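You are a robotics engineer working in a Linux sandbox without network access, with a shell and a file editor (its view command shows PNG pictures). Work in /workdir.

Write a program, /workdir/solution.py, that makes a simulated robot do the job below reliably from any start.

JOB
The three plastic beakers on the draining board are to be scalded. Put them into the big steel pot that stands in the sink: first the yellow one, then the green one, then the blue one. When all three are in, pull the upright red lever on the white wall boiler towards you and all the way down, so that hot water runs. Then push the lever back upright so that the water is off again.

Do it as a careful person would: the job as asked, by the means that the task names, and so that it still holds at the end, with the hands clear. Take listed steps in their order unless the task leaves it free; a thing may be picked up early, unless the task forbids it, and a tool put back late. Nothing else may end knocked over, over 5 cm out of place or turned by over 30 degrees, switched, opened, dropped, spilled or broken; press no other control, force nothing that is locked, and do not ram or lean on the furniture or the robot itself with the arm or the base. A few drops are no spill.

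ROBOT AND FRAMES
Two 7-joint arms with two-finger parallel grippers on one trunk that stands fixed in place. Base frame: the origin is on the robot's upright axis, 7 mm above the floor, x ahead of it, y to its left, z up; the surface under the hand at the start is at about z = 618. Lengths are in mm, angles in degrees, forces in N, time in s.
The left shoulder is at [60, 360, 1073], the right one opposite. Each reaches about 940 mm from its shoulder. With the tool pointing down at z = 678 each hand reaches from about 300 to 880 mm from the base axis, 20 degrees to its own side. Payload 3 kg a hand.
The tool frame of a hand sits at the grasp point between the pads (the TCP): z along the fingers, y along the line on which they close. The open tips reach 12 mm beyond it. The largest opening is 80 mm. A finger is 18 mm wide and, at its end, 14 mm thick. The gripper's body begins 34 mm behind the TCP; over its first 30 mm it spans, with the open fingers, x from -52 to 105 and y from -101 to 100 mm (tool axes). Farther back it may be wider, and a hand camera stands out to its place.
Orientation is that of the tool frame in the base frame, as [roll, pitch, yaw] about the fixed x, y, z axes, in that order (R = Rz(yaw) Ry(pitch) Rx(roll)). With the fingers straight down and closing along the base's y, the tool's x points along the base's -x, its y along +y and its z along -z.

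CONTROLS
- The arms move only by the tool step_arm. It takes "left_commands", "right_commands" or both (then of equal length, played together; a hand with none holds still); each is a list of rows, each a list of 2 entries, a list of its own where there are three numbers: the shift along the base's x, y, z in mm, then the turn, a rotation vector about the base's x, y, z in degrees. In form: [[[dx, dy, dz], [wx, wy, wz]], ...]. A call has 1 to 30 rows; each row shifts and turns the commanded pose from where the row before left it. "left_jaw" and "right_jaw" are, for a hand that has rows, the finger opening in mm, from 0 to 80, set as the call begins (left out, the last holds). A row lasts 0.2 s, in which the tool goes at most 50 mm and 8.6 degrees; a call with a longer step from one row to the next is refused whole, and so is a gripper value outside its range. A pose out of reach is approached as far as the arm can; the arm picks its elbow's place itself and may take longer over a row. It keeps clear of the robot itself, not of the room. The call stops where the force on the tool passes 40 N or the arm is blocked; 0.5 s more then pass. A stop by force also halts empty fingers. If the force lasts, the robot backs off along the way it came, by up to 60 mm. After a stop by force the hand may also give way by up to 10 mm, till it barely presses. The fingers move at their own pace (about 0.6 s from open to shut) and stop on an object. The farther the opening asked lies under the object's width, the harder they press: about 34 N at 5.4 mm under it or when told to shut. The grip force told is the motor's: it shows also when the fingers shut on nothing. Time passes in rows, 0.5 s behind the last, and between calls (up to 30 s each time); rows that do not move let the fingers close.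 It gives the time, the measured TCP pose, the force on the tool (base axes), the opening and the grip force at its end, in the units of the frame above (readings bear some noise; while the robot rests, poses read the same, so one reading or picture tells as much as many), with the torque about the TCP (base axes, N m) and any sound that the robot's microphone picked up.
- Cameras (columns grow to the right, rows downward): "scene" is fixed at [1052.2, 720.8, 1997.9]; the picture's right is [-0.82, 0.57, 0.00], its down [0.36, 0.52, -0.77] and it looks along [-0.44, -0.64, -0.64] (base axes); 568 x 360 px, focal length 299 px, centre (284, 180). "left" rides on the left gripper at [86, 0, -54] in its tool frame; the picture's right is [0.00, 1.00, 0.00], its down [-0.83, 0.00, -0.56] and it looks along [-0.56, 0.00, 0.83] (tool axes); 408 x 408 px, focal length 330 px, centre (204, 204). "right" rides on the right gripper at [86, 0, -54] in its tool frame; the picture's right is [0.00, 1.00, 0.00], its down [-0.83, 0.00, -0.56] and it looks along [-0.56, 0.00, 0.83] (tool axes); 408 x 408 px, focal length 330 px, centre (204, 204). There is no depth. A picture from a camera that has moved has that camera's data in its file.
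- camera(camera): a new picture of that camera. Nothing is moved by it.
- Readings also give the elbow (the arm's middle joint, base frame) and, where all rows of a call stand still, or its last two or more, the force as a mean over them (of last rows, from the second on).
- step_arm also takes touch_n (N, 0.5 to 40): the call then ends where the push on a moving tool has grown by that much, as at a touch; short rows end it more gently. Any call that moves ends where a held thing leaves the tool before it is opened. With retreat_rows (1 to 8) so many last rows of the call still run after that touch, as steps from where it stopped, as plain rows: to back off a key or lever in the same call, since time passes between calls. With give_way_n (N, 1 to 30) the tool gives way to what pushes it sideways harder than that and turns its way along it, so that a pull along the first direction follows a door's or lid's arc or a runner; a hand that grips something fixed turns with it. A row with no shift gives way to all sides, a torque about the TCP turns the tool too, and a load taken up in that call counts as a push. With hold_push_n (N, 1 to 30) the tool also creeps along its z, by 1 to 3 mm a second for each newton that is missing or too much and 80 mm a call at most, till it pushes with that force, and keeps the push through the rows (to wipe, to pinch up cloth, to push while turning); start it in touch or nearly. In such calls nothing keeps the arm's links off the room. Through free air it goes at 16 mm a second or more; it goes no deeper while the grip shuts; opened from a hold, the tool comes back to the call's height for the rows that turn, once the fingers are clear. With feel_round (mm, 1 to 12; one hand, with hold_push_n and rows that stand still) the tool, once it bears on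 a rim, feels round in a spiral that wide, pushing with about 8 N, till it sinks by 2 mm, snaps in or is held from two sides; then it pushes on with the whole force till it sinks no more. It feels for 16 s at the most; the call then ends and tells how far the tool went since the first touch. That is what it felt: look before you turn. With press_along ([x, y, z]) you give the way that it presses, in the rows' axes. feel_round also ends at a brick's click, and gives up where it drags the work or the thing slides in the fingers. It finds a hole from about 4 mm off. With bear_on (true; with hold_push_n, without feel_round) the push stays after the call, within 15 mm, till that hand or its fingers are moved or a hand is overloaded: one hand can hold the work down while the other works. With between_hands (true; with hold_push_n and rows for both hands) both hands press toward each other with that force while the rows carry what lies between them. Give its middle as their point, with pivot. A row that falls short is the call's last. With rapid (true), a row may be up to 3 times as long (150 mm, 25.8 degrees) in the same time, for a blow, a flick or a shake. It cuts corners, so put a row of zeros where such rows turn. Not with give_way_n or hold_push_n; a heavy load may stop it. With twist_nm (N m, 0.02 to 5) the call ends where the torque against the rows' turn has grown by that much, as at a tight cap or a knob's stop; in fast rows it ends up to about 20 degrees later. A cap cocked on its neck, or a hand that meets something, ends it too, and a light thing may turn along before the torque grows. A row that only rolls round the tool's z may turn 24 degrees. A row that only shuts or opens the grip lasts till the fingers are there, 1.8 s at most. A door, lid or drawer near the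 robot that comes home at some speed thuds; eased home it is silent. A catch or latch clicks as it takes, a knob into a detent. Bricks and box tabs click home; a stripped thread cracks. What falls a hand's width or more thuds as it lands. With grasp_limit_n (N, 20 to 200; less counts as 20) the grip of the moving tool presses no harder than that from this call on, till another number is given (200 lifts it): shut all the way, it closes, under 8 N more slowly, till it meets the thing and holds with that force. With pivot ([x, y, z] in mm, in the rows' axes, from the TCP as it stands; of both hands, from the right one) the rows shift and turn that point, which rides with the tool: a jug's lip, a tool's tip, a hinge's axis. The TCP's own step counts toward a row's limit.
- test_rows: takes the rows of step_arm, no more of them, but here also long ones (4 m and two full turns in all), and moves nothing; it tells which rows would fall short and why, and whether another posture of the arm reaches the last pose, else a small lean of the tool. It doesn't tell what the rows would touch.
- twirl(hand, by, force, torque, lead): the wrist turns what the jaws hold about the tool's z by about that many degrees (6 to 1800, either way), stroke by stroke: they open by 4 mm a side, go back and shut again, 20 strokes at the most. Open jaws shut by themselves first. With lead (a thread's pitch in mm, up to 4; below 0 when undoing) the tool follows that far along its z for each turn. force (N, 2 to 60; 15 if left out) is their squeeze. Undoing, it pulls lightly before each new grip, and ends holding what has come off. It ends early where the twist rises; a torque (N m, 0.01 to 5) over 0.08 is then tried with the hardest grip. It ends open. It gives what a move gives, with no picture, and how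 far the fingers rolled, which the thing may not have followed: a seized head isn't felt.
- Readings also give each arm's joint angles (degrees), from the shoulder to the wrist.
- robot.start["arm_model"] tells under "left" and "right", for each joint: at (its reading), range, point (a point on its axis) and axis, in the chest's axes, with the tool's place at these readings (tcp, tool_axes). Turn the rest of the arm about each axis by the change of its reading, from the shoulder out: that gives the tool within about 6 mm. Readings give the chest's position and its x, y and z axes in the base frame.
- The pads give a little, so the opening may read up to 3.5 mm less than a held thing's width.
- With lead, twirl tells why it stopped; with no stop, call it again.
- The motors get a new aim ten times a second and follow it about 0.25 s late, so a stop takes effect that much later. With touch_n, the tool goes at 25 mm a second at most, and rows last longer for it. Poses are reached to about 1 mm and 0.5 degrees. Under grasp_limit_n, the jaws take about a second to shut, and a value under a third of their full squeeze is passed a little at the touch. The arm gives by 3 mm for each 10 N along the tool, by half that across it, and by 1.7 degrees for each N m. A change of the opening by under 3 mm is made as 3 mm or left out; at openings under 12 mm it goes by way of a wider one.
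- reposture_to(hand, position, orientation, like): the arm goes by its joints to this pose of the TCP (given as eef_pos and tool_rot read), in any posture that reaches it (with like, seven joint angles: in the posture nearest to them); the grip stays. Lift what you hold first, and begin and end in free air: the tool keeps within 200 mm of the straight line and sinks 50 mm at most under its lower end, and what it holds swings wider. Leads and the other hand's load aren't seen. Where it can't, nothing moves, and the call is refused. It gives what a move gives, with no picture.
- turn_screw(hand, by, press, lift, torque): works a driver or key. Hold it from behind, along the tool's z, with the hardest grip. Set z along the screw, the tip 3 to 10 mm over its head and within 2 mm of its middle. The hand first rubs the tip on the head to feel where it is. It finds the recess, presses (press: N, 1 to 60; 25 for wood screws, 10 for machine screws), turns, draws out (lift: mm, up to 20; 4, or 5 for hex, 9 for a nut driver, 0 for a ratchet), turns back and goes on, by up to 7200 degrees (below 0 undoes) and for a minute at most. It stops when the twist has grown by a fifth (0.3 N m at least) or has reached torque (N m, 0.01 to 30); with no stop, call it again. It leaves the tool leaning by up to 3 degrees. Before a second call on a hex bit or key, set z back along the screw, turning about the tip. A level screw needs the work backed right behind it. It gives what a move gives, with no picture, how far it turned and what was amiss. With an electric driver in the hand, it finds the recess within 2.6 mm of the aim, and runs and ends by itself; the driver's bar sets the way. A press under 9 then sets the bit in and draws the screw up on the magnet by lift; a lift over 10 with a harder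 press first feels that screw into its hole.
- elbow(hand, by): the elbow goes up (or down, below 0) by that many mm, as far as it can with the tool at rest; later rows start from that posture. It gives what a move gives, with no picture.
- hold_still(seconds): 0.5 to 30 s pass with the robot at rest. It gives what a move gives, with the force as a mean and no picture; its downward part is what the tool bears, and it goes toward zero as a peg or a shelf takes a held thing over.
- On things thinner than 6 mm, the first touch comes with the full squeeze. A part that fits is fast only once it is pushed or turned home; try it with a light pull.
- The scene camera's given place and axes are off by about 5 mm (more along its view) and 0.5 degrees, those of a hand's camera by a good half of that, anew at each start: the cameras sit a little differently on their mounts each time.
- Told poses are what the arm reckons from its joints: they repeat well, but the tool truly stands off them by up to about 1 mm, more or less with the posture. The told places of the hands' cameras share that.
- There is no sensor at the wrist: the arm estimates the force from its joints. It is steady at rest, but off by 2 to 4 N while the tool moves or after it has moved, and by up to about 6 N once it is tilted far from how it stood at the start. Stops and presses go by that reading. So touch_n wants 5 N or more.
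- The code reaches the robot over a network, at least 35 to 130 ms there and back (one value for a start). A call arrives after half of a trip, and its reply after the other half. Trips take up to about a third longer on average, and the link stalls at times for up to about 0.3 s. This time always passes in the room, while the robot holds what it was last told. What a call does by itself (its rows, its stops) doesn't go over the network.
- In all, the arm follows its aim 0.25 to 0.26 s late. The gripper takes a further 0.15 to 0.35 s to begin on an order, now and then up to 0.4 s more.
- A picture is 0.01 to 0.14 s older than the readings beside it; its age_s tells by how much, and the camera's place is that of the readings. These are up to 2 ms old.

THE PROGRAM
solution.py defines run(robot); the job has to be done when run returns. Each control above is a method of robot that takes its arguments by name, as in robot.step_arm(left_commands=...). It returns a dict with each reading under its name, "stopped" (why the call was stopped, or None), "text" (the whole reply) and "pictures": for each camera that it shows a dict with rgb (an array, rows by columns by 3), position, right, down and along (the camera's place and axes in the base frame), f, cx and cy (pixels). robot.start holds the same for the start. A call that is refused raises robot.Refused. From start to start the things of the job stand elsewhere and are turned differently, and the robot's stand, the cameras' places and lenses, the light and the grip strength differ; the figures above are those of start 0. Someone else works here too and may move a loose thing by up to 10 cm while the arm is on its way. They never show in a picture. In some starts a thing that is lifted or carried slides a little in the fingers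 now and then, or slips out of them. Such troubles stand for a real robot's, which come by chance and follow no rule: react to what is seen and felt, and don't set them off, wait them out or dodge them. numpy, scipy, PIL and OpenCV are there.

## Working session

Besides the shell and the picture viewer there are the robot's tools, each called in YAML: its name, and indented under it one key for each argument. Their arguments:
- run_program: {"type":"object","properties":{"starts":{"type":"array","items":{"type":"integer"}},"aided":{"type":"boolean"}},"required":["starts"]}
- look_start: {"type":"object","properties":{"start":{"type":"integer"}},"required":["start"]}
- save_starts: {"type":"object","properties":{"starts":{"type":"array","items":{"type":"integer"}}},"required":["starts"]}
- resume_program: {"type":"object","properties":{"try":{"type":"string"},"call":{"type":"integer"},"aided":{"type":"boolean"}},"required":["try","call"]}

Start 0 reads:
t: 0.0
left_eef_pos: [573.3, 359.9, 1306.5]
left_tool_rot: [180.0, 0.0, -180.0]
left_contact_force: [0.0, 0.0, 0.0]
left_wrist_torque: [0.0, 0.0, 0.0]
left_gripper_width: 79.9
left_grip_force: 0.1
left_joint angles: [1.7, -5.8, -1.6, 90.5, -0.2, 95.3, 0.1]
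left_elbow: [109.9, 361.1, 1396.0]
right_eef_pos: [573.2, -359.8, 1306.0]
right_tool_rot: [-180.0, 0.0, -180.0]
right_contact_force: [0.0, 0.0, 0.0]
right_wrist_torque: [0.0, 0.0, 0.0]
right_gripper_width: 79.9
right_grip_force: 0.0
right_joint angles: [1.2, -5.7, -1.1, 90.5, -0.1, 95.3, 0.1]
right_elbow: [110.1, -361.0, 1396.3]
chest position: [-0.1, -0.1, 1072.9]
chest axes: [[1.0, 0.0, 0.0], [0.0, 1.0, 0.0], [0.0, 0.0, 1.0]]
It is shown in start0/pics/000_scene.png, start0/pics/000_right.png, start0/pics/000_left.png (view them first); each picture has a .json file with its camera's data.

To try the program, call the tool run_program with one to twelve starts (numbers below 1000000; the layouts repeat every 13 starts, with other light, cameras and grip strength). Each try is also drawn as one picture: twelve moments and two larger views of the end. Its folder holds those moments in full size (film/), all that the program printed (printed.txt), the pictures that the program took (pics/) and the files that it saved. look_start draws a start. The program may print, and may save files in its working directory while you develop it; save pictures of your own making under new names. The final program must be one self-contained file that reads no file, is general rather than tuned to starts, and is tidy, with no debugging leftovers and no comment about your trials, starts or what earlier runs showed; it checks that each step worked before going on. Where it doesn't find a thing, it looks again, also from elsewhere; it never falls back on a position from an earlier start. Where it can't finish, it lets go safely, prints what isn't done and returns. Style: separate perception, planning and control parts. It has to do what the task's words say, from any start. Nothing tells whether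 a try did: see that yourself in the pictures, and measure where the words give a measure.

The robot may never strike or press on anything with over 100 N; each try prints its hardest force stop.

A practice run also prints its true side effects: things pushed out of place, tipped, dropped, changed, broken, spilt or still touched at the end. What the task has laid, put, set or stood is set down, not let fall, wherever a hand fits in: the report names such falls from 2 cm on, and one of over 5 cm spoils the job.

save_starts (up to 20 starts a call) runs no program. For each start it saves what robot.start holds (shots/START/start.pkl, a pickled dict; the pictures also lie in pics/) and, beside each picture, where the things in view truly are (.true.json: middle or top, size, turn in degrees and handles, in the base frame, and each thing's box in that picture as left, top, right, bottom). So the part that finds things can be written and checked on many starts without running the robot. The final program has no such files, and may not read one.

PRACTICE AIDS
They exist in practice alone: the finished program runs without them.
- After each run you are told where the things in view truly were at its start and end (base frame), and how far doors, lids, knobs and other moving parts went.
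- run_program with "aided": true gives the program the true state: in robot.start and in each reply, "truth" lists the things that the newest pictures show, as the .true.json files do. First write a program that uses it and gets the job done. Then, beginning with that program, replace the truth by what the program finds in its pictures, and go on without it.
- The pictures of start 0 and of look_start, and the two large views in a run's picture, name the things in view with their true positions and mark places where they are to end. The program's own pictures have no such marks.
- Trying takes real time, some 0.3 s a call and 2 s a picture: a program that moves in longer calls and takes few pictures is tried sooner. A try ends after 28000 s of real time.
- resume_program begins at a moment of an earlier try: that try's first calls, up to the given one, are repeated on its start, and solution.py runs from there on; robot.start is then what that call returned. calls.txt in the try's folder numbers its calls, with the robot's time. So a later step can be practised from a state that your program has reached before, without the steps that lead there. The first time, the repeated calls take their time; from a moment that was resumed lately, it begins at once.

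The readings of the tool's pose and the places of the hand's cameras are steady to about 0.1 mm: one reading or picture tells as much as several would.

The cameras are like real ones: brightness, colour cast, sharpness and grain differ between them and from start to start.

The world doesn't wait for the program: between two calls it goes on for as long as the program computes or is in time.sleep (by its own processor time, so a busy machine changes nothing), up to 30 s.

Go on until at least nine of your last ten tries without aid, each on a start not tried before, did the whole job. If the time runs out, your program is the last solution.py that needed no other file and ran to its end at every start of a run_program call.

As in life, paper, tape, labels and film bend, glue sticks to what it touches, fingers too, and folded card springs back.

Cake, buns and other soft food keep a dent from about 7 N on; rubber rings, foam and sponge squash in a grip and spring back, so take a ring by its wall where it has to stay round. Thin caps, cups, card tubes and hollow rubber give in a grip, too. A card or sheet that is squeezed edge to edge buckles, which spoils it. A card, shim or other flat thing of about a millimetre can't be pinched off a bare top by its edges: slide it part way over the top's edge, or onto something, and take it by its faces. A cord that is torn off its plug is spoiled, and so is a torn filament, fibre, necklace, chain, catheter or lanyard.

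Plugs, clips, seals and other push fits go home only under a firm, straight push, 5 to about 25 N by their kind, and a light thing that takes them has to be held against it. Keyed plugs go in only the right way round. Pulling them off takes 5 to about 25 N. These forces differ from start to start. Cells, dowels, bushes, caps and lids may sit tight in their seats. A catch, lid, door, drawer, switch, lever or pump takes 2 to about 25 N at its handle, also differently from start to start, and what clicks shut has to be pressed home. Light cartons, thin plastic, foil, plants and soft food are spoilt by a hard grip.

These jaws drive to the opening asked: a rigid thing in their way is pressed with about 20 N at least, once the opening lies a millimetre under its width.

View /workdir/start0/pics/000_scene.png

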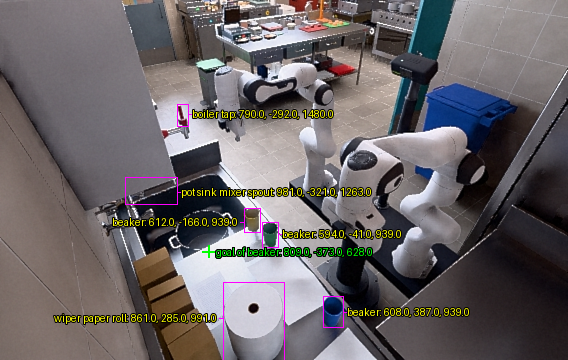

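View /workdir/start0/pics/000_right.png

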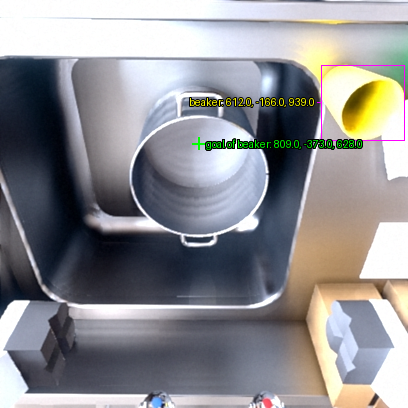

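View /workdir/start0/pics/000_left.png

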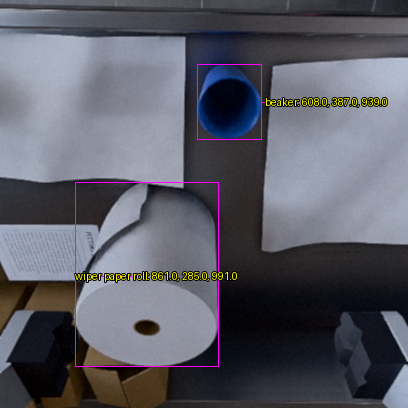

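```bash
cd /workdir; ls -laR . | head -50; for f in start0/pics/*.json; do echo $f; cat $f; echo; done; nproc; free -g; python3 -V
```

```text
.:
total 16
drwxr-xr-x  4 agent agent 4096 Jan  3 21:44 .
drwxr-xr-x 22 root  root  4096 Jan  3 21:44 ..
drwxr-xr-x  2 agent agent 4096 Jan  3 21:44 pics
drwxr-xr-x  3 agent agent 4096 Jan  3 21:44 start0

./pics:
total 8
drwxr-xr-x 2 agent agent 4096 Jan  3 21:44 .
drwxr-xr-x 4 agent agent 4096 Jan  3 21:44 ..

./start0:
total 12
drwxr-xr-x 3 agent agent 4096 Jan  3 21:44 .
drwxr-xr-x 4 agent agent 4096 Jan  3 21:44 ..
drwxr-xr-x 2 agent agent 4096 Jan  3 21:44 pics

./start0/pics:
total 784
drwxr-xr-x 2 agent agent   4096 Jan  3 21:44 .
drwxr-xr-x 3 agent agent   4096 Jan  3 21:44 ..
-rw-r--r-- 1 agent agent    190 Jan  1  1970 000_left.json
-rw-r--r-- 1 agent agent 217028 Jan  1  1970 000_left.png
-rw-r--r-- 1 agent agent    193 Jan  1  1970 000_right.json
-rw-r--r-- 1 agent agent 220883 Jan  1  1970 000_right.png
-rw-r--r-- 1 agent agent    195 Jan  1  1970 000_scene.json
-rw-r--r-- 1 agent agent 342443 Jan  1  1970 000_scene.png
start0/pics/000_left.json
{"position": [486.4, 360.4, 1359.6], "right": [0.001, 1.0, 0.0007], "down": [0.828, -0.0013, 0.5608], "along": [0.5608, 0.0001, -0.828], "f": 329.5, "cx": 204.0, "cy": 204.0, "age_s": 0.024}
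start0/pics/000_right.json
{"position": [486.7, -359.8, 1360.3], "right": [0.0006, 1.0, 0.001], "down": [0.8281, -0.0011, 0.5607], "along": [0.5607, 0.0006, -0.8281], "f": 329.5, "cx": 204.0, "cy": 204.0, "age_s": 0.045}
start0/pics/000_scene.json
{"position": [1052.2, 720.8, 1997.9], "right": [-0.8225, 0.5688, 0.0], "down": [0.3612, 0.5223, -0.7725], "along": [-0.4394, -0.6354, -0.635], "f": 299.0, "cx": 284.0, "cy": 180.0, "age_s": 0.03}
2
               total        used        free      shared  buff/cache   available
Mem:               3           0           3           0           0           3
Swap:              0           0           0
Python 3.13.15
```

save_starts:
  starts: [0,1,2,3,4,5,6,7,8,9,10,11,12]

```text
shots/0: start.pkl, pics/000_scene.true.json, pics/000_right.true.json, pics/000_left.true.json
shots/1: start.pkl, pics/000_scene.true.json, pics/000_right.true.json, pics/000_left.true.json
shots/2: start.pkl, pics/000_scene.true.json, pics/000_right.true.json, pics/000_left.true.json
shots/3: start.pkl, pics/000_scene.true.json, pics/000_right.true.json, pics/000_left.true.json
shots/4: start.pkl, pics/000_scene.true.json, pics/000_right.true.json, pics/000_left.true.json
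shots/5: start.pkl, pics/000_scene.true.json, pics/000_right.true.json, pics/000_left.true.json
shots/6: start.pkl, pics/000_scene.true.json, pics/000_right.true.json, pics/000_left.true.json
shots/7: start.pkl, pics/000_scene.true.json, pics/000_right.true.json, pics/000_left.true.json
shots/8: start.pkl, pics/000_scene.true.json, pics/000_right.true.json, pics/000_left.true.json
shots/9: start.pkl, pics/000_scene.true.json, pics/000_right.true.json, pics/000_left.true.json
shots/10: start.pkl, pics/000_scene.true.json, pics/000_right.true.json, pics/000_left.true.json
shots/11: start.pkl, pics/000_scene.true.json, pics/000_right.true.json, pics/000_left.true.json
shots/12: start.pkl, pics/000_scene.true.json, pics/000_right.true.json, pics/000_left.true.json
```

```bash
cd /workdir; ls -R shots/0; for f in shots/0/pics/*.true.json; do echo $f; cat $f; echo; done; python3 -c "
import pickle
d=pickle.load(open('shots/0/start.pkl','rb'))
for k,v in d.items():
    if k=='pictures':
        for c,p in v.items(): print(c,{a:(b.shape if a=='rgb' else b) for a,b in p.items()})
    else: print(k,repr(v))
"; pip list 2>/dev/null
```

```text
shots/0:
pics
start.pkl

shots/0/pics:
000_left.json
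000_left.png
000_left.true.json
000_right.json
000_right.png
000_right.true.json
000_scene.json
000_scene.png
000_scene.true.json
shots/0/pics/000_left.true.json
{"time_s": 0.0, "things": [{"name": "beaker", "centre": [612.0, -166.0, 939.0], "size": [72.0, 68.0, 100.0], "yaw": -1.0, "tilt": 0, "foot_top_z": [888.0, 989.0]}, {"name": "stock pot", "top": [809.0, -373.0, 628.0], "size": [190.0, 190.0], "yaw": -1.0}, {"name": "beaker", "centre": [594.0, -41.0, 939.0], "size": [72.0, 68.0, 100.0], "yaw": -1.0, "tilt": 0, "foot_top_z": [888.0, 989.0]}, {"name": "beaker", "centre": [608.0, 387.0, 939.0], "size": [72.0, 68.0, 100.0], "yaw": -73.0, "tilt": 0, "foot_top_z": [888.0, 989.0], "box": [197, 64, 261, 139]}, {"name": "boiler tap", "centre": [790.0, -292.0, 1480.0], "handles": [[790.0, -292.0, 1508.0]], "moves": "turns", "axis": [-0.02, -1.0, 0.0], "pivot": [790.0, -292.0, 1456.0], "now": 0.0, "shut_open": [0.0, 60.0]}, {"name": "pot sink mixer spout", "centre": [981.0, -321.0, 1263.0], "handles": [[980.0, -321.0, 1307.0]], "moves": "turns", "axis": [0.0, 0.0, 1.0], "pivot": [1060.0, -348.0, 1147.0], "now": -18.0, "shut_open": [-80.0, 80.0]}, {"name": "wiper paper roll", "centre": [861.0, 285.0, 991.0], "size": [190.0, 190.0, 205.0], "yaw": -1.0, "tilt": 0, "foot_top_z": [888.0, 1093.0], "box": [75, 182, 218, 366]}]}
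shots/0/pics/000_right.true.json
{"time_s": 0.0, "things": [{"name": "beaker", "centre": [612.0, -166.0, 939.0], "size": [72.0, 68.0, 100.0], "yaw": -1.0, "tilt": 0, "foot_top_z": [888.0, 989.0], "box": [321, 65, 404, 140]}, {"name": "stock pot", "top": [809.0, -373.0, 628.0], "size": [190.0, 190.0], "yaw": -1.0}, {"name": "beaker", "centre": [594.0, -41.0, 939.0], "size": [72.0, 68.0, 100.0], "yaw": -1.0, "tilt": 0, "foot_top_z": [888.0, 989.0]}, {"name": "beaker", "centre": [608.0, 387.0, 939.0], "size": [72.0, 68.0, 100.0], "yaw": -73.0, "tilt": 0, "foot_top_z": [888.0, 989.0]}, {"name": "boiler tap", "centre": [790.0, -292.0, 1480.0], "handles": [[790.0, -292.0, 1508.0]], "moves": "turns", "axis": [-0.02, -1.0, 0.0], "pivot": [790.0, -292.0, 1456.0], "now": 0.0, "shut_open": [0.0, 60.0]}, {"name": "pot sink mixer spout", "centre": [981.0, -321.0, 1263.0], "handles": [[980.0, -321.0, 1307.0]], "moves": "turns", "axis": [0.0, 0.0, 1.0], "pivot": [1060.0, -348.0, 1147.0], "now": -18.0, "shut_open": [-80.0, 80.0]}, {"name": "wiper paper roll", "centre": [861.0, 285.0, 991.0], "size": [190.0, 190.0, 205.0], "yaw": -1.0, "tilt": 0, "foot_top_z": [888.0, 1093.0]}]}
shots/0/pics/000_scene.true.json
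{"time_s": 0.0, "things": [{"name": "beaker", "centre": [612.0, -166.0, 939.0], "size": [72.0, 68.0, 100.0], "yaw": -1.0, "tilt": 0, "foot_top_z": [888.0, 989.0], "box": [244, 208, 260, 232]}, {"name": "stock pot", "top": [809.0, -373.0, 628.0], "size": [190.0, 190.0], "yaw": -1.0}, {"name": "beaker", "centre": [594.0, -41.0, 939.0], "size": [72.0, 68.0, 100.0], "yaw": -1.0, "tilt": 0, "foot_top_z": [888.0, 989.0], "box": [262, 222, 278, 247]}, {"name": "beaker", "centre": [608.0, 387.0, 939.0], "size": [72.0, 68.0, 100.0], "yaw": -73.0, "tilt": 0, "foot_top_z": [888.0, 989.0], "box": [323, 296, 343, 327]}, {"name": "boiler tap", "centre": [790.0, -292.0, 1480.0], "handles": [[790.0, -292.0, 1508.0]], "moves": "turns", "axis": [-0.02, -1.0, 0.0], "pivot": [790.0, -292.0, 1456.0], "now": 0.0, "shut_open": [0.0, 60.0], "box": [177, 104, 188, 126]}, {"name": "pot sink mixer spout", "centre": [981.0, -321.0, 1263.0], "handles": [[980.0, -321.0, 1307.0]], "moves": "turns", "axis": [0.0, 0.0, 1.0], "pivot": [1060.0, -348.0, 1147.0], "now": -18.0, "shut_open": [-80.0, 80.0], "box": [125, 177, 177, 204]}, {"name": "wiper paper roll", "centre": [861.0, 285.0, 991.0], "size": [190.0, 190.0, 205.0], "yaw": -1.0, "tilt": 0, "foot_top_z": [888.0, 1093.0], "box": [223, 282, 284, 360]}]}
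stopped None
text 't: 0.0\nleft_eef_pos: [573.3, 359.9, 1306.5]\nleft_tool_rot: [180.0, 0.0, -180.0]\nleft_contact_force: [0.0, 0.0, 0.0]\nleft_wrist_torque: [0.0, 0.0, 0.0]\nleft_gripper_width: 79.9\nleft_grip_force: 0.1\nleft_joint angles: [1.7, -5.8, -1.6, 90.5, -0.2, 95.3, 0.1]\nleft_elbow: [109.9, 361.1, 1396.0]\nright_eef_pos: [573.2, -359.8, 1306.0]\nright_tool_rot: [-180.0, 0.0, -180.0]\nright_contact_force: [0.0, 0.0, 0.0]\nright_wrist_torque: [0.0, 0.0, 0.0]\nright_gripper_width: 79.9\nright_grip_force: 0.0\nright_joint angles: [1.2, -5.7, -1.1, 90.5, -0.1, 95.3, 0.1]\nright_elbow: [110.1, -361.0, 1396.3]\nchest position: [-0.1, -0.1, 1072.9]\nchest axes: [[1.0, 0.0, 0.0], [0.0, 1.0, 0.0], [0.0, 0.0, 1.0]]'
t 0.0
left_eef_pos [573.3, 359.9, 1306.5]
left_tool_rot [180.0, 0.0, -180.0]
left_contact_force [0.0, 0.0, 0.0]
left_wrist_torque [0.0, 0.0, 0.0]
left_gripper_width 79.9
left_grip_force 0.1
left_joint angles [1.7, -5.8, -1.6, 90.5, -0.2, 95.3, 0.1]
left_elbow [109.9, 361.1, 1396.0]
right_eef_pos [573.2, -359.8, 1306.0]
right_tool_rot [-180.0, 0.0, -180.0]
right_contact_force [0.0, 0.0, 0.0]
right_wrist_torque [0.0, 0.0, 0.0]
right_gripper_width 79.9
right_grip_force 0.0
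right_joint angles [1.2, -5.7, -1.1, 90.5, -0.1, 95.3, 0.1]
right_elbow [110.1, -361.0, 1396.3]
chest position [-0.1, -0.1, 1072.9]
chest axes [[1.0, 0.0, 0.0], [0.0, 1.0, 0.0], [0.0, 0.0, 1.0]]
scene {'position': array([1052.2,  720.8, 1997.9]), 'right': array([-0.8225,  0.5688,  0.    ]), 'down': array([ 0.3612,  0.5223, -0.7725]), 'along': array([-0.4394, -0.6354, -0.635 ]), 'f': 299.0, 'cx': 284.0, 'cy': 180.0, 'age_s': 0.03, 'rgb': (360, 568, 3)}
right {'position': array([ 486.7, -359.8, 1360.3]), 'right': array([6.e-04, 1.e+00, 1.e-03]), 'down': array([ 0.8281, -0.0011,  0.5607]), 'along': array([ 5.607e-01,  6.000e-04, -8.281e-01]), 'f': 329.5, 'cx': 204.0, 'cy': 204.0, 'age_s': 0.045, 'rgb': (408, 408, 3)}
left {'position': array([ 486.4,  360.4, 1359.6]), 'right': array([1.e-03, 1.e+00, 7.e-04]), 'down': array([ 0.828 , -0.0013,  0.5608]), 'along': array([ 5.608e-01,  1.000e-04, -8.280e-01]), 'f': 329.5, 'cx': 204.0, 'cy': 204.0, 'age_s': 0.024, 'rgb': (408, 408, 3)}
arm_model {'left': {'at': [1.74, -5.76, -1.6, 90.47, -0.16, 95.28, 0.12], 'range': [[-164.0, 164.0], [-99.0, 99.0], [-164.0, 164.0], [6.0, 174.0], [-164.0, 164.0], [-33.0, 179.0], [-209.0, 119.0]], 'point': [[60.0, 360.0, 0.0], [60.0, 360.0, 0.0], [28.3, 361.0, 314.4], [110.4, 360.8, 322.7], [485.1, 360.1, 440.3], [485.1, 360.1, 440.3], [573.1, 359.9, 333.3]], 'axis': [[0.0, 0.0, -1.0], [0.0303, 0.9995, 0.0], [0.1004, -0.003, -0.9949], [0.0026, 1.0, -0.0028], [-0.9957, 0.0024, -0.0923], [0.0024, 1.0, -0.0001], [-0.0002, 0.0001, 1.0]], 'slides': [False, False, False, False, False, False, False], 'tcp': [573.2, 359.9, 233.3], 'tool_axes': [[-1.0, 0.0003, -0.0002], [0.0003, 1.0, -0.0001], [0.0002, -0.0001, -1.0]]}, 'right': {'at': [1.24, -5.74, -1.14, 90.47, -0.1, 95.3, 0.1], 'range': [[-164.0, 164.0],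 [-99.0, 99.0], [-164.0, 164.0], [6.0, 174.0], [-164.0, 164.0], [-33.0, 179.0], [-209.0, 119.0]], 'point': [[60.0, -360.0, 0.0], [60.0, -360.0, 0.0], [28.4, -360.7, 314.4], [110.5, -360.5, 322.7], [485.3, -360.1, 440.1], [485.3, -360.1, 440.1], [573.2, -359.9, 333.1]], 'axis': [[0.0, 0.0, 1.0], [-0.0216, 0.9998, 0.0], [-0.1, -0.0022, 0.995], [-0.0019, 1.0, 0.002], [0.9958, 0.0017, 0.0919], [-0.0017, 1.0, 0.0002], [-0.0004, 0.0002, -1.0]], 'slides': [False, False, False, False, False, False, False], 'tcp': [573.2, -359.9, 233.1], 'tool_axes': [[-1.0, 0.0, 0.0004], [0.0, 1.0, 0.0002], [-0.0004, 0.0002, -1.0]]}}
```

```bash
cd /workdir; python3 -c "
import json,pickle
from PIL import Image
import numpy as np
for s in range(13):
    t=json.load(open(f'shots/{s}/pics/000_scene.true.json'))['things']
    d=pickle.load(open(f'shots/{s}/start.pkl','rb'))
    print(s, d['left_eef_pos'],d['right_eef_pos'],d['chest position'],d['pictures']['scene']['position'],d['pictures']['scene']['f'],d['pictures']['left']['f'])
    for x in t:
        print('   ',{k:v for k,v in x.items() if k not in ('box','moves','tilt')})
for g in range(3):
  ims=[]
  for s in range(g*4+1,g*4+5):
    d=pickle.load(open(f'shots/{s}/start.pkl','rb'))['pictures']
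    sc=np.zeros((408,568,3),np.uint8); sc[:360]=d['scene']['rgb']
    ims.append(np.hstack([sc,d['left']['rgb'][::-1,::-1],d['right']['rgb'][::-1,::-1]]))
  Image.fromarray(np.vstack(ims)).save(f'pics/m{g}.png')
d=pickle.load(open(f'shots/0/start.pkl','rb'))['pictures']
Image.fromarray(d['scene']['rgb']).resize((568*3,360*3),Image.LANCZOS).save('pics/s0.png')
"
```

```text
0 [573.3, 359.9, 1306.5] [573.2, -359.8, 1306.0] [-0.1, -0.1, 1072.9] [1052.2  720.8 1997.9] 299.0 329.5
    {'name': 'beaker', 'centre': [612.0, -166.0, 939.0], 'size': [72.0, 68.0, 100.0], 'yaw': -1.0, 'foot_top_z': [888.0, 989.0]}
    {'name': 'stock pot', 'top': [809.0, -373.0, 628.0], 'size': [190.0, 190.0], 'yaw': -1.0}
    {'name': 'beaker', 'centre': [594.0, -41.0, 939.0], 'size': [72.0, 68.0, 100.0], 'yaw': -1.0, 'foot_top_z': [888.0, 989.0]}
    {'name': 'beaker', 'centre': [608.0, 387.0, 939.0], 'size': [72.0, 68.0, 100.0], 'yaw': -73.0, 'foot_top_z': [888.0, 989.0]}
    {'name': 'boiler tap', 'centre': [790.0, -292.0, 1480.0], 'handles': [[790.0, -292.0, 1508.0]], 'axis': [-0.02, -1.0, 0.0], 'pivot': [790.0, -292.0, 1456.0], 'now': 0.0, 'shut_open': [0.0, 60.0]}
    {'name': 'pot sink mixer spout', 'centre': [981.0, -321.0, 1263.0], 'handles': [[980.0, -321.0, 1307.0]], 'axis': [0.0, 0.0, 1.0], 'pivot': [1060.0, -348.0, 1147.0], 'now': -18.0, 'shut_open': [-80.0, 80.0]}
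    {'name': 'wiper paper roll', 'centre': [861.0, 285.0, 991.0], 'size': [190.0, 190.0, 205.0], 'yaw': -1.0, 'foot_top_z': [888.0, 1093.0]}
1 [573.6, 360.9, 1306.2] [573.0, -359.9, 1306.3] [-0.0, 0.1, 1073.0] [ 996.8 -801.1 1780.9] 239.3 329.5
    {'name': 'beaker', 'centre': [596.0, -5.0, 948.0], 'size': [72.0, 68.0, 100.0], 'yaw': 4.0, 'foot_top_z': [898.0, 998.0]}
    {'name': 'stock pot', 'top': [809.0, -195.0, 637.0], 'size': [190.0, 190.0], 'yaw': 4.0}
    {'name': 'beaker', 'centre': [568.0, 118.0, 948.0], 'size': [72.0, 68.0, 100.0], 'yaw': 4.0, 'foot_top_z': [898.0, 999.0]}
    {'name': 'beaker', 'centre': [623.0, 555.0, 948.0], 'size': [72.0, 68.0, 100.0], 'yaw': -179.0, 'foot_top_z': [898.0, 998.0]}
    {'name': 'boiler tap', 'centre': [784.0, -116.0, 1490.0], 'handles': [[784.0, -116.0, 1518.0]], 'axis': [0.07, -1.0, 0.0], 'pivot': [784.0, -116.0, 1466.0], 'now': 0.0, 'shut_open': [0.0, 60.0]}
    {'name': 'wiper paper roll', 'centre': [807.0, 465.0, 1001.0], 'size': [190.0, 190.0, 205.0], 'yaw': 4.0, 'foot_top_z': [898.0, 1103.0]}
    {'name': 'torn paper towel', 'centre': [605.0, 336.0, 905.0], 'corners': [[699.0, 497.0, 926.0], [491.0, 488.0, 900.0], [510.0, 173.0, 906.0], [720.0, 185.0, 900.0]], 'top_z': 926.0, 'own_corners': [[510.0, 173.0, 906.0], [720.0, 185.0, 900.0], [699.0, 497.0, 926.0], [491.0, 488.0, 900.0]], 'lies_open': 1.0}
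2 [573.2, 360.3, 1306.6] [573.0, -360.2, 1306.2] [-0.2, -0.1, 1073.2] [ 777.2 -664.  2121.8] 388.4 329.5
    {'name': 'beaker', 'centre': [665.0, -106.0, 942.0], 'size': [72.0, 68.0, 100.0], 'yaw': 6.0, 'foot_top_z': [892.0, 992.0]}
    {'name': 'stock pot', 'top': [885.0, -287.0, 631.0], 'size': [190.0, 190.0], 'yaw': 6.0}
    {'name': 'beaker', 'centre': [631.0, 16.0, 942.0], 'size': [72.0, 68.0, 100.0], 'yaw': 6.0, 'foot_top_z': [892.0, 992.0]}
    {'name': 'beaker', 'centre': [579.0, 433.0, 942.0], 'size': [72.0, 68.0, 100.0], 'yaw': -177.0, 'foot_top_z': [892.0, 992.0]}
    {'name': 'boiler tap', 'centre': [857.0, -209.0, 1484.0], 'handles': [[857.0, -209.0, 1512.0]], 'axis': [0.11, -0.99, 0.0], 'pivot': [857.0, -209.0, 1460.0], 'now': 0.0, 'shut_open': [0.0, 60.0]}
    {'name': 'boiler power key', 'centre': [944.0, -263.0, 1454.0], 'handles': [[942.0, -263.0, 1454.0]], 'axis': [0.99, 0.11, 0.0], 'now': -0.0, 'shut_open': [0.0, 2.0]}
    {'name': 'wiper paper roll', 'centre': [856.0, 372.0, 994.0], 'size': [190.0, 190.0, 205.0], 'yaw': 6.0, 'foot_top_z': [892.0, 1097.0]}
    {'name': 'torn paper towel', 'centre': [660.0, 235.0, 899.0], 'corners': [[747.0, 399.0, 920.0], [539.0, 382.0, 894.0], [572.0, 68.0, 900.0], [781.0, 88.0, 893.0]], 'top_z': 920.0, 'own_corners': [[572.0, 68.0, 900.0], [781.0, 88.0, 893.0], [747.0, 399.0, 920.0], [539.0, 382.0, 894.0]], 'lies_open': 1.0}
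3 [573.2, 360.6, 1306.3] [573.1, -359.3, 1306.1] [-0.2, 0.1, 1073.1] [ 560.6 -546.5 1999.1] 323.4 329.5
    {'name': 'beaker', 'centre': [576.0, 188.0, 952.0], 'size': [72.0, 68.0, 100.0], 'yaw': -4.0, 'foot_top_z': [902.0, 1002.0]}
    {'name': 'stock pot', 'top': [760.0, -30.0, 642.0], 'size': [190.0, 190.0], 'yaw': -4.0}
    {'name': 'beaker', 'centre': [566.0, 314.0, 953.0], 'size': [72.0, 68.0, 100.0], 'yaw': -4.0, 'foot_top_z': [902.0, 1003.0]}
    {'name': 'beaker', 'centre': [669.0, 750.0, 952.0], 'size': [72.0, 68.0, 100.0], 'yaw': 20.0, 'foot_top_z': [902.0, 1002.0]}
    {'name': 'boiler tap', 'centre': [747.0, 51.0, 1494.0], 'handles': [[747.0, 51.0, 1522.0]], 'axis': [-0.08, -1.0, 0.0], 'pivot': [747.0, 51.0, 1470.0], 'now': 0.0, 'shut_open': [0.0, 60.0]}
    {'name': 'paper scrap', 'centre': [656.0, 309.0, 915.0], 'corners': [[720.0, 339.0, 902.0], [591.0, 342.0, 902.0], [594.0, 284.0, 920.0], [724.0, 283.0, 917.0]], 'top_z': 936.0, 'own_corners': [[724.0, 283.0, 917.0], [719.0, 329.0, 921.0], [592.0, 323.0, 913.0], [613.0, 295.0, 902.0]], 'lies_open': 0.48}
    {'name': 'torn paper towel', 'centre': [634.0, 524.0, 909.0], 'corners': [[749.0, 670.0, 930.0], [542.0, 691.0, 905.0], [517.0, 376.0, 910.0], [726.0, 358.0, 904.0]], 'top_z': 930.0, 'own_corners': [[517.0, 376.0, 910.0], [726.0, 358.0, 904.0], [749.0, 670.0, 930.0], [542.0, 691.0, 905.0]], 'lies_open': 1.0}
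4 [573.0, 360.4, 1306.2] [573.2, -360.4, 1306.3] [-0.1, 0.1, 1073.1] [ 817.1  675.7 2129.6] 275.5 329.5
    {'name': 'beaker', 'centre': [583.0, -128.0, 938.0], 'size': [72.0, 68.0, 100.0], 'yaw': -2.0, 'foot_top_z': [888.0, 988.0]}
    {'name': 'stock pot', 'top': [776.0, -337.0, 627.0], 'size': [190.0, 190.0], 'yaw': -2.0}
    {'name': 'beaker', 'centre': [566.0, -3.0, 938.0], 'size': [72.0, 68.0, 100.0], 'yaw': -2.0, 'foot_top_z': [888.0, 988.0]}
    {'name': 'beaker', 'centre': [662.0, 415.0, 938.0], 'size': [72.0, 68.0, 100.0], 'yaw': -171.0, 'foot_top_z': [888.0, 988.0]}
    {'name': 'boiler tap', 'centre': [759.0, -256.0, 1480.0], 'handles': [[759.0, -256.0, 1508.0]], 'axis': [-0.03, -1.0, 0.0], 'pivot': [759.0, -256.0, 1456.0], 'now': 0.0, 'shut_open': [0.0, 60.0]}
    {'name': 'pot sink mixer spout', 'centre': [949.0, -289.0, 1262.0], 'handles': [[948.0, -288.0, 1306.0]], 'axis': [0.0, 0.0, 1.0], 'pivot': [1027.0, -316.0, 1147.0], 'now': -18.0, 'shut_open': [-80.0, 80.0]}
    {'name': 'wiper paper roll', 'centre': [838.0, 320.0, 990.0], 'size': [190.0, 190.0, 205.0], 'yaw': -2.0, 'foot_top_z': [888.0, 1093.0]}
    {'name': 'torn paper towel', 'centre': [625.0, 211.0, 895.0], 'corners': [[733.0, 362.0, 916.0], [525.0, 373.0, 890.0], [515.0, 57.0, 896.0], [724.0, 49.0, 889.0]], 'top_z': 916.0, 'own_corners': [[515.0, 57.0, 896.0], [724.0, 49.0, 889.0], [733.0, 362.0, 916.0], [525.0, 373.0, 890.0]], 'lies_open': 1.0}
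    {'name': 'pot sink cold tap', 'centre': [979.0, -395.0, 1129.0], 'handles': [[975.0, -395.0, 1129.0]], 'axis': [-1.0, 0.03, 0.0], 'pivot': [1009.0, -396.0, 1129.0], 'now': 0.0, 'shut_open': [0.0, 120.0]}
5 [573.2, 359.9, 1306.7] [572.9, -360.2, 1306.6] [-0.1, -0.1, 1073.0] [ 775.5  648.7 2118.8] 270.6 329.5
    {'name': 'beaker', 'centre': [620.0, -210.0, 948.0], 'size': [72.0, 68.0, 100.0], 'yaw': -3.0, 'foot_top_z': [898.0, 998.0]}
    {'name': 'stock pot', 'top': [808.0, -425.0, 637.0], 'size': [190.0, 190.0], 'yaw': -3.0}
    {'name': 'beaker', 'centre': [608.0, -84.0, 948.0], 'size': [72.0, 68.0, 100.0], 'yaw': -4.0, 'foot_top_z': [898.0, 998.0]}
    {'name': 'beaker', 'centre': [712.0, 333.0, 948.0], 'size': [72.0, 68.0, 100.0], 'yaw': 169.0, 'foot_top_z': [898.0, 998.0]}
    {'name': 'boiler tap', 'centre': [793.0, -343.0, 1490.0], 'handles': [[793.0, -343.0, 1518.0]], 'axis': [-0.06, -1.0, 0.0], 'pivot': [793.0, -343.0, 1466.0], 'now': 0.0, 'shut_open': [0.0, 60.0]}
    {'name': 'pot sink mixer spout', 'centre': [982.0, -381.0, 1272.0], 'handles': [[982.0, -381.0, 1316.0]], 'axis': [0.0, 0.0, 1.0], 'pivot': [1059.0, -411.0, 1157.0], 'now': -18.0, 'shut_open': [-80.0, 80.0]}
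6 [573.0, 360.2, 1306.1] [573.0, -360.1, 1306.3] [0.1, 0.0, 1073.1] [ 842.2  782.4 2103.2] 257.8 329.5
    {'name': 'beaker', 'centre': [571.0, 71.0, 951.0], 'size': [72.0, 68.0, 100.0], 'yaw': 0.0, 'foot_top_z': [901.0, 1001.0]}
    {'name': 'stock pot', 'top': [770.0, -132.0, 640.0], 'size': [190.0, 190.0], 'yaw': 0.0}
    {'name': 'beaker', 'centre': [550.0, 196.0, 951.0], 'size': [72.0, 68.0, 100.0], 'yaw': 0.0, 'foot_top_z': [901.0, 1001.0]}
    {'name': 'beaker', 'centre': [645.0, 621.0, 951.0], 'size': [72.0, 68.0, 100.0], 'yaw': -2.0, 'foot_top_z': [901.0, 1001.0]}
    {'name': 'boiler tap', 'centre': [751.0, -52.0, 1493.0], 'handles': [[751.0, -52.0, 1521.0]], 'axis': [0.0, -1.0, 0.0], 'pivot': [751.0, -52.0, 1469.0], 'now': 0.0, 'shut_open': [0.0, 60.0]}
    {'name': 'torn paper towel', 'centre': [602.0, 411.0, 908.0], 'corners': [[706.0, 565.0, 929.0], [498.0, 570.0, 903.0], [497.0, 254.0, 909.0], [707.0, 252.0, 902.0]], 'top_z': 929.0, 'own_corners': [[497.0, 254.0, 909.0], [707.0, 252.0, 902.0], [706.0, 565.0, 929.0], [498.0, 570.0, 903.0]], 'lies_open': 1.0}
    {'name': 'wiper paper roll', 'centre': [812.0, 526.0, 1003.0], 'size': [190.0, 190.0, 205.0], 'yaw': 0.0, 'foot_top_z': [901.0, 1106.0]}
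    {'name': 'paper scrap', 'centre': [641.0, 198.0, 913.0], 'corners': [[702.0, 233.0, 901.0], [573.0, 226.0, 901.0], [580.0, 169.0, 919.0], [710.0, 178.0, 916.0]], 'top_z': 935.0, 'own_corners': [[710.0, 178.0, 916.0], [702.0, 223.0, 920.0], [576.0, 208.0, 912.0], [599.0, 181.0, 901.0]], 'lies_open': 0.48}
7 [573.5, 359.8, 1306.5] [573.0, -359.9, 1306.4] [0.0, 0.0, 1073.0] [ -48.7 -982.5 2166. ] 398.3 329.5
    {'name': 'beaker', 'centre': [595.0, -170.0, 946.0], 'size': [72.0, 68.0, 100.0], 'yaw': -1.0, 'foot_top_z': [896.0, 996.0]}
    {'name': 'stock pot', 'top': [791.0, -377.0, 635.0], 'size': [190.0, 190.0], 'yaw': -1.0}
    {'name': 'beaker', 'centre': [578.0, -45.0, 946.0], 'size': [72.0, 68.0, 100.0], 'yaw': -1.0, 'foot_top_z': [896.0, 997.0]}
    {'name': 'beaker', 'centre': [649.0, 396.0, 946.0], 'size': [72.0, 68.0, 100.0], 'yaw': 16.0, 'foot_top_z': [896.0, 996.0]}
    {'name': 'boiler tap', 'centre': [773.0, -296.0, 1488.0], 'handles': [[773.0, -296.0, 1516.0]], 'axis': [-0.02, -1.0, 0.0], 'pivot': [773.0, -296.0, 1464.0], 'now': 0.0, 'shut_open': [0.0, 60.0]}
    {'name': 'boiler power key', 'centre': [853.0, -361.0, 1458.0], 'handles': [[851.0, -361.0, 1458.0]], 'axis': [1.0, -0.02, 0.0], 'now': -0.0, 'shut_open': [0.0, 2.0]}
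    {'name': 'pot sink mixer spout', 'centre': [964.0, -326.0, 1271.0], 'handles': [[963.0, -326.0, 1314.0]], 'axis': [0.0, 0.0, 1.0], 'pivot': [1042.0, -353.0, 1155.0], 'now': -18.0, 'shut_open': [-80.0, 80.0]}
    {'name': 'wiper paper roll', 'centre': [846.0, 281.0, 998.0], 'size': [190.0, 190.0, 205.0], 'yaw': -1.0, 'foot_top_z': [896.0, 1101.0]}
8 [573.0, 359.6, 1306.2] [573.0, -360.1, 1306.6] [-0.0, -0.0, 1073.0] [-149.1 -780.  2219.1] 350.7 329.5
    {'name': 'beaker', 'centre': [283.0, -548.0, 945.0], 'size': [72.0, 68.0, 100.0], 'yaw': -40.0, 'foot_top_z': [895.0, 995.0]}
    {'name': 'stock pot', 'top': [303.0, -832.0, 634.0], 'size': [190.0, 190.0], 'yaw': -40.0}
    {'name': 'beaker', 'centre': [348.0, -440.0, 945.0], 'size': [72.0, 68.0, 100.0], 'yaw': -40.0, 'foot_top_z': [894.0, 995.0]}
    {'name': 'beaker', 'centre': [679.0, -149.0, 945.0], 'size': [72.0, 68.0, 100.0], 'yaw': -157.0, 'foot_top_z': [895.0, 995.0]}
    {'name': 'boiler tap', 'centre': [340.0, -758.0, 1487.0], 'handles': [[340.0, -758.0, 1515.0]], 'axis': [-0.65, -0.76, 0.0], 'pivot': [340.0, -758.0, 1463.0], 'now': 0.0, 'shut_open': [0.0, 60.0]}
    {'name': 'wiper paper roll', 'centre': [762.0, -358.0, 997.0], 'size': [190.0, 190.0, 205.0], 'yaw': -40.0, 'foot_top_z': [895.0, 1100.0]}
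    {'name': 'torn paper towel', 'centre': [527.0, -309.0, 902.0], 'corners': [[706.0, -259.0, 923.0], [550.0, -121.0, 897.0], [345.0, -361.0, 903.0], [503.0, -498.0, 896.0]], 'top_z': 923.0, 'own_corners': [[345.0, -361.0, 903.0], [503.0, -498.0, 896.0], [706.0, -259.0, 923.0], [550.0, -121.0, 897.0]], 'lies_open': 1.0}
    {'name': 'carton flap', 'centre': [860.0, -554.0, 1076.0], 'axis': [0.81, -0.59, 0.0], 'pivot': [843.0, -577.0, 1071.0], 'now': 10.0, 'shut_open': [0.0, 170.0]}
    {'name': 'carton flap', 'centre': [899.0, -501.0, 1085.0], 'axis': [-0.81, 0.59, 0.0], 'pivot': [914.0, -481.0, 1071.0], 'now': 28.0, 'shut_open': [0.0, 170.0]}
    {'name': 'carton flap', 'centre': [807.0, -625.0, 1079.0], 'axis': [-0.73, 0.69, 0.0], 'pivot': [827.0, -604.0, 1076.0], 'now': 6.0, 'shut_open': [0.0, 170.0]}
    {'name': 'carton flap', 'centre': [764.0, -671.0, 1084.0], 'axis': [0.73, -0.69, 0.0], 'pivot': [745.0, -691.0, 1076.0], 'now': 16.0, 'shut_open': [0.0, 170.0]}
    {'name': 'paper scrap', 'centre': [419.0, -497.0, 907.0], 'corners': [[488.0, -510.0, 895.0], [385.0, -432.0, 895.0], [353.0, -480.0, 913.0], [458.0, -557.0, 910.0]], 'top_z': 929.0, 'own_corners': [[458.0, -557.0, 910.0], [481.0, -517.0, 914.0], [375.0, -447.0, 906.0], [375.0, -483.0, 895.0]], 'lies_open': 0.48}
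9 [573.5, 360.1, 1306.6] [573.2, -359.9, 1306.0] [0.2, 0.0, 1073.1] [ 891.5  731.  2101.2] 277.2 329.5
    {'name': 'beaker', 'centre': [611.0, -118.0, 943.0], 'size': [72.0, 68.0, 100.0], 'yaw': -3.0, 'foot_top_z': [893.0, 994.0]}
    {'name': 'stock pot', 'top': [798.0, -333.0, 633.0], 'size': [190.0, 190.0], 'yaw': -3.0}
    {'name': 'beaker', 'centre': [598.0, 8.0, 944.0], 'size': [72.0, 68.0, 100.0], 'yaw': -4.0, 'foot_top_z': [893.0, 994.0]}
    {'name': 'beaker', 'centre': [673.0, 438.0, 943.0], 'size': [72.0, 68.0, 100.0], 'yaw': 79.0, 'foot_top_z': [893.0, 994.0]}
    {'name': 'boiler tap', 'centre': [783.0, -251.0, 1485.0], 'handles': [[783.0, -251.0, 1513.0]], 'axis': [-0.06, -1.0, 0.0], 'pivot': [783.0, -251.0, 1461.0], 'now': 0.0, 'shut_open': [0.0, 60.0]}
    {'name': 'pot sink mixer spout', 'centre': [973.0, -289.0, 1268.0], 'handles': [[972.0, -289.0, 1312.0]], 'axis': [0.0, 0.0, 1.0], 'pivot': [1049.0, -319.0, 1152.0], 'now': -18.0, 'shut_open': [-80.0, 80.0]}
    {'name': 'wiper paper roll', 'centre': [879.0, 322.0, 996.0], 'size': [190.0, 190.0, 205.0], 'yaw': -3.0, 'foot_top_z': [893.0, 1098.0]}
    {'name': 'torn paper towel', 'centre': [663.0, 219.0, 900.0], 'corners': [[776.0, 367.0, 922.0], [568.0, 384.0, 896.0], [548.0, 69.0, 901.0], [757.0, 54.0, 895.0]], 'top_z': 922.0, 'own_corners': [[548.0, 69.0, 901.0], [757.0, 54.0, 895.0], [776.0, 367.0, 922.0], [568.0, 384.0, 896.0]], 'lies_open': 1.0}
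10 [573.4, 359.9, 1306.5] [573.3, -360.0, 1306.0] [0.1, -0.1, 1073.1] [ 953.6 -613.8 2142.3] 382.5 329.5
    {'name': 'beaker', 'centre': [639.0, -151.0, 938.0], 'size': [72.0, 68.0, 100.0], 'yaw': 5.0, 'foot_top_z': [888.0, 988.0]}
    {'name': 'stock pot', 'top': [855.0, -338.0, 628.0], 'size': [190.0, 190.0], 'yaw': 5.0}
    {'name': 'beaker', 'centre': [609.0, -28.0, 938.0], 'size': [72.0, 68.0, 100.0], 'yaw': 4.0, 'foot_top_z': [888.0, 989.0]}
    {'name': 'beaker', 'centre': [673.0, 417.0, 938.0], 'size': [72.0, 68.0, 100.0], 'yaw': -5.0, 'foot_top_z': [888.0, 988.0]}
    {'name': 'boiler tap', 'centre': [829.0, -260.0, 1480.0], 'handles': [[829.0, -260.0, 1508.0]], 'axis': [0.08, -1.0, 0.0], 'pivot': [829.0, -260.0, 1456.0], 'now': 0.0, 'shut_open': [0.0, 60.0]}
    {'name': 'wiper paper roll', 'centre': [845.0, 322.0, 991.0], 'size': [190.0, 190.0, 205.0], 'yaw': 5.0, 'foot_top_z': [888.0, 1093.0]}
11 [572.8, 360.6, 1307.2] [573.2, -359.4, 1305.9] [-0.0, -0.1, 1072.9] [-647.  -977.1 2184.2] 392.7 329.5
    {'name': 'beaker', 'centre': [283.0, -501.0, 955.0], 'size': [72.0, 68.0, 100.0], 'yaw': -50.0, 'foot_top_z': [904.0, 1005.0]}
    {'name': 'stock pot', 'top': [254.0, -784.0, 644.0], 'size': [190.0, 190.0], 'yaw': -50.0}
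    {'name': 'beaker', 'centre': [366.0, -405.0, 955.0], 'size': [72.0, 68.0, 100.0], 'yaw': -50.0, 'foot_top_z': [904.0, 1005.0]}
    {'name': 'beaker', 'centre': [759.0, -186.0, 955.0], 'size': [72.0, 68.0, 100.0], 'yaw': -30.0, 'foot_top_z': [904.0, 1005.0]}
    {'name': 'boiler tap', 'centre': [303.0, -718.0, 1496.0], 'handles': [[303.0, -718.0, 1524.0]], 'axis': [-0.77, -0.64, 0.0], 'pivot': [303.0, -718.0, 1472.0], 'now': 0.0, 'shut_open': [0.0, 60.0]}
    {'name': 'wiper paper roll', 'centre': [787.0, -395.0, 1007.0], 'size': [190.0, 190.0, 205.0], 'yaw': -50.0, 'foot_top_z': [904.0, 1109.0]}
    {'name': 'torn paper towel', 'centre': [564.0, -308.0, 912.0], 'corners': [[749.0, -289.0, 933.0], [620.0, -126.0, 907.0], [376.0, -327.0, 912.0], [509.0, -489.0, 906.0]], 'top_z': 933.0, 'own_corners': [[376.0, -327.0, 912.0], [509.0, -489.0, 906.0], [749.0, -289.0, 933.0], [620.0, -126.0, 907.0]], 'lies_open': 1.0}
    {'name': 'paper scrap', 'centre': [425.0, -474.0, 917.0], 'corners': [[491.0, -498.0, 905.0], [403.0, -404.0, 905.0], [364.0, -446.0, 922.0], [454.0, -540.0, 919.0]], 'top_z': 939.0, 'own_corners': [[454.0, -540.0, 919.0], [483.0, -504.0, 923.0], [391.0, -417.0, 916.0], [385.0, -452.0, 905.0]], 'lies_open': 0.48}
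    {'name': 'carton flap', 'centre': [850.0, -606.0, 1086.0], 'axis': [0.69, -0.72, 0.0], 'pivot': [829.0, -626.0, 1081.0], 'now': 10.0, 'shut_open': [0.0, 170.0]}
    {'name': 'carton flap', 'centre': [786.0, -666.0, 1089.0], 'axis': [-0.6, 0.8, 0.0], 'pivot': [809.0, -649.0, 1086.0], 'now': 6.0, 'shut_open': [0.0, 170.0]}
    {'name': 'carton flap', 'centre': [736.0, -704.0, 1094.0], 'axis': [0.6, -0.8, 0.0], 'pivot': [713.0, -721.0, 1086.0], 'now': 16.0, 'shut_open': [0.0, 170.0]}
    {'name': 'carton flap', 'centre': [898.0, -561.0, 1095.0], 'axis': [-0.69, 0.72, 0.0], 'pivot': [916.0, -543.0, 1081.0], 'now': 28.0, 'shut_open': [0.0, 170.0]}
12 [573.3, 360.0, 1306.5] [573.5, -359.6, 1305.4] [-0.2, -0.0, 1073.0] [ 914.6 -882.  1815.9] 243.9 329.5
    {'name': 'beaker', 'centre': [577.0, -96.0, 945.0], 'size': [72.0, 68.0, 100.0], 'yaw': 2.0, 'foot_top_z': [895.0, 995.0]}
    {'name': 'stock pot', 'top': [783.0, -292.0, 634.0], 'size': [190.0, 190.0], 'yaw': 2.0}
    {'name': 'beaker', 'centre': [552.0, 29.0, 945.0], 'size': [72.0, 68.0, 100.0], 'yaw': 2.0, 'foot_top_z': [895.0, 996.0]}
    {'name': 'beaker', 'centre': [527.0, 470.0, 945.0], 'size': [72.0, 68.0, 100.0], 'yaw': 163.0, 'foot_top_z': [895.0, 995.0]}
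    {'name': 'boiler tap', 'centre': [761.0, -212.0, 1487.0], 'handles': [[761.0, -212.0, 1515.0]], 'axis': [0.04, -1.0, 0.0], 'pivot': [761.0, -212.0, 1463.0], 'now': 0.0, 'shut_open': [0.0, 60.0]}
    {'name': 'wiper paper roll', 'centre': [803.0, 368.0, 998.0], 'size': [190.0, 190.0, 205.0], 'yaw': 2.0, 'foot_top_z': [895.0, 1100.0]}
    {'name': 'pot sink mixer spout', 'centre': [953.0, -232.0, 1270.0], 'handles': [[952.0, -232.0, 1313.0]], 'axis': [0.0, 0.0, 1.0], 'pivot': [1033.0, -255.0, 1154.0], 'now': -18.0, 'shut_open': [-80.0, 80.0]}
    {'name': 'torn paper towel', 'centre': [597.0, 245.0, 902.0], 'corners': [[695.0, 403.0, 923.0], [487.0, 401.0, 897.0], [497.0, 85.0, 903.0], [706.0, 90.0, 897.0]], 'top_z': 923.0, 'own_corners': [[497.0, 85.0, 903.0], [706.0, 90.0, 897.0], [695.0, 403.0, 923.0], [487.0, 401.0, 897.0]], 'lies_open': 1.0}
```

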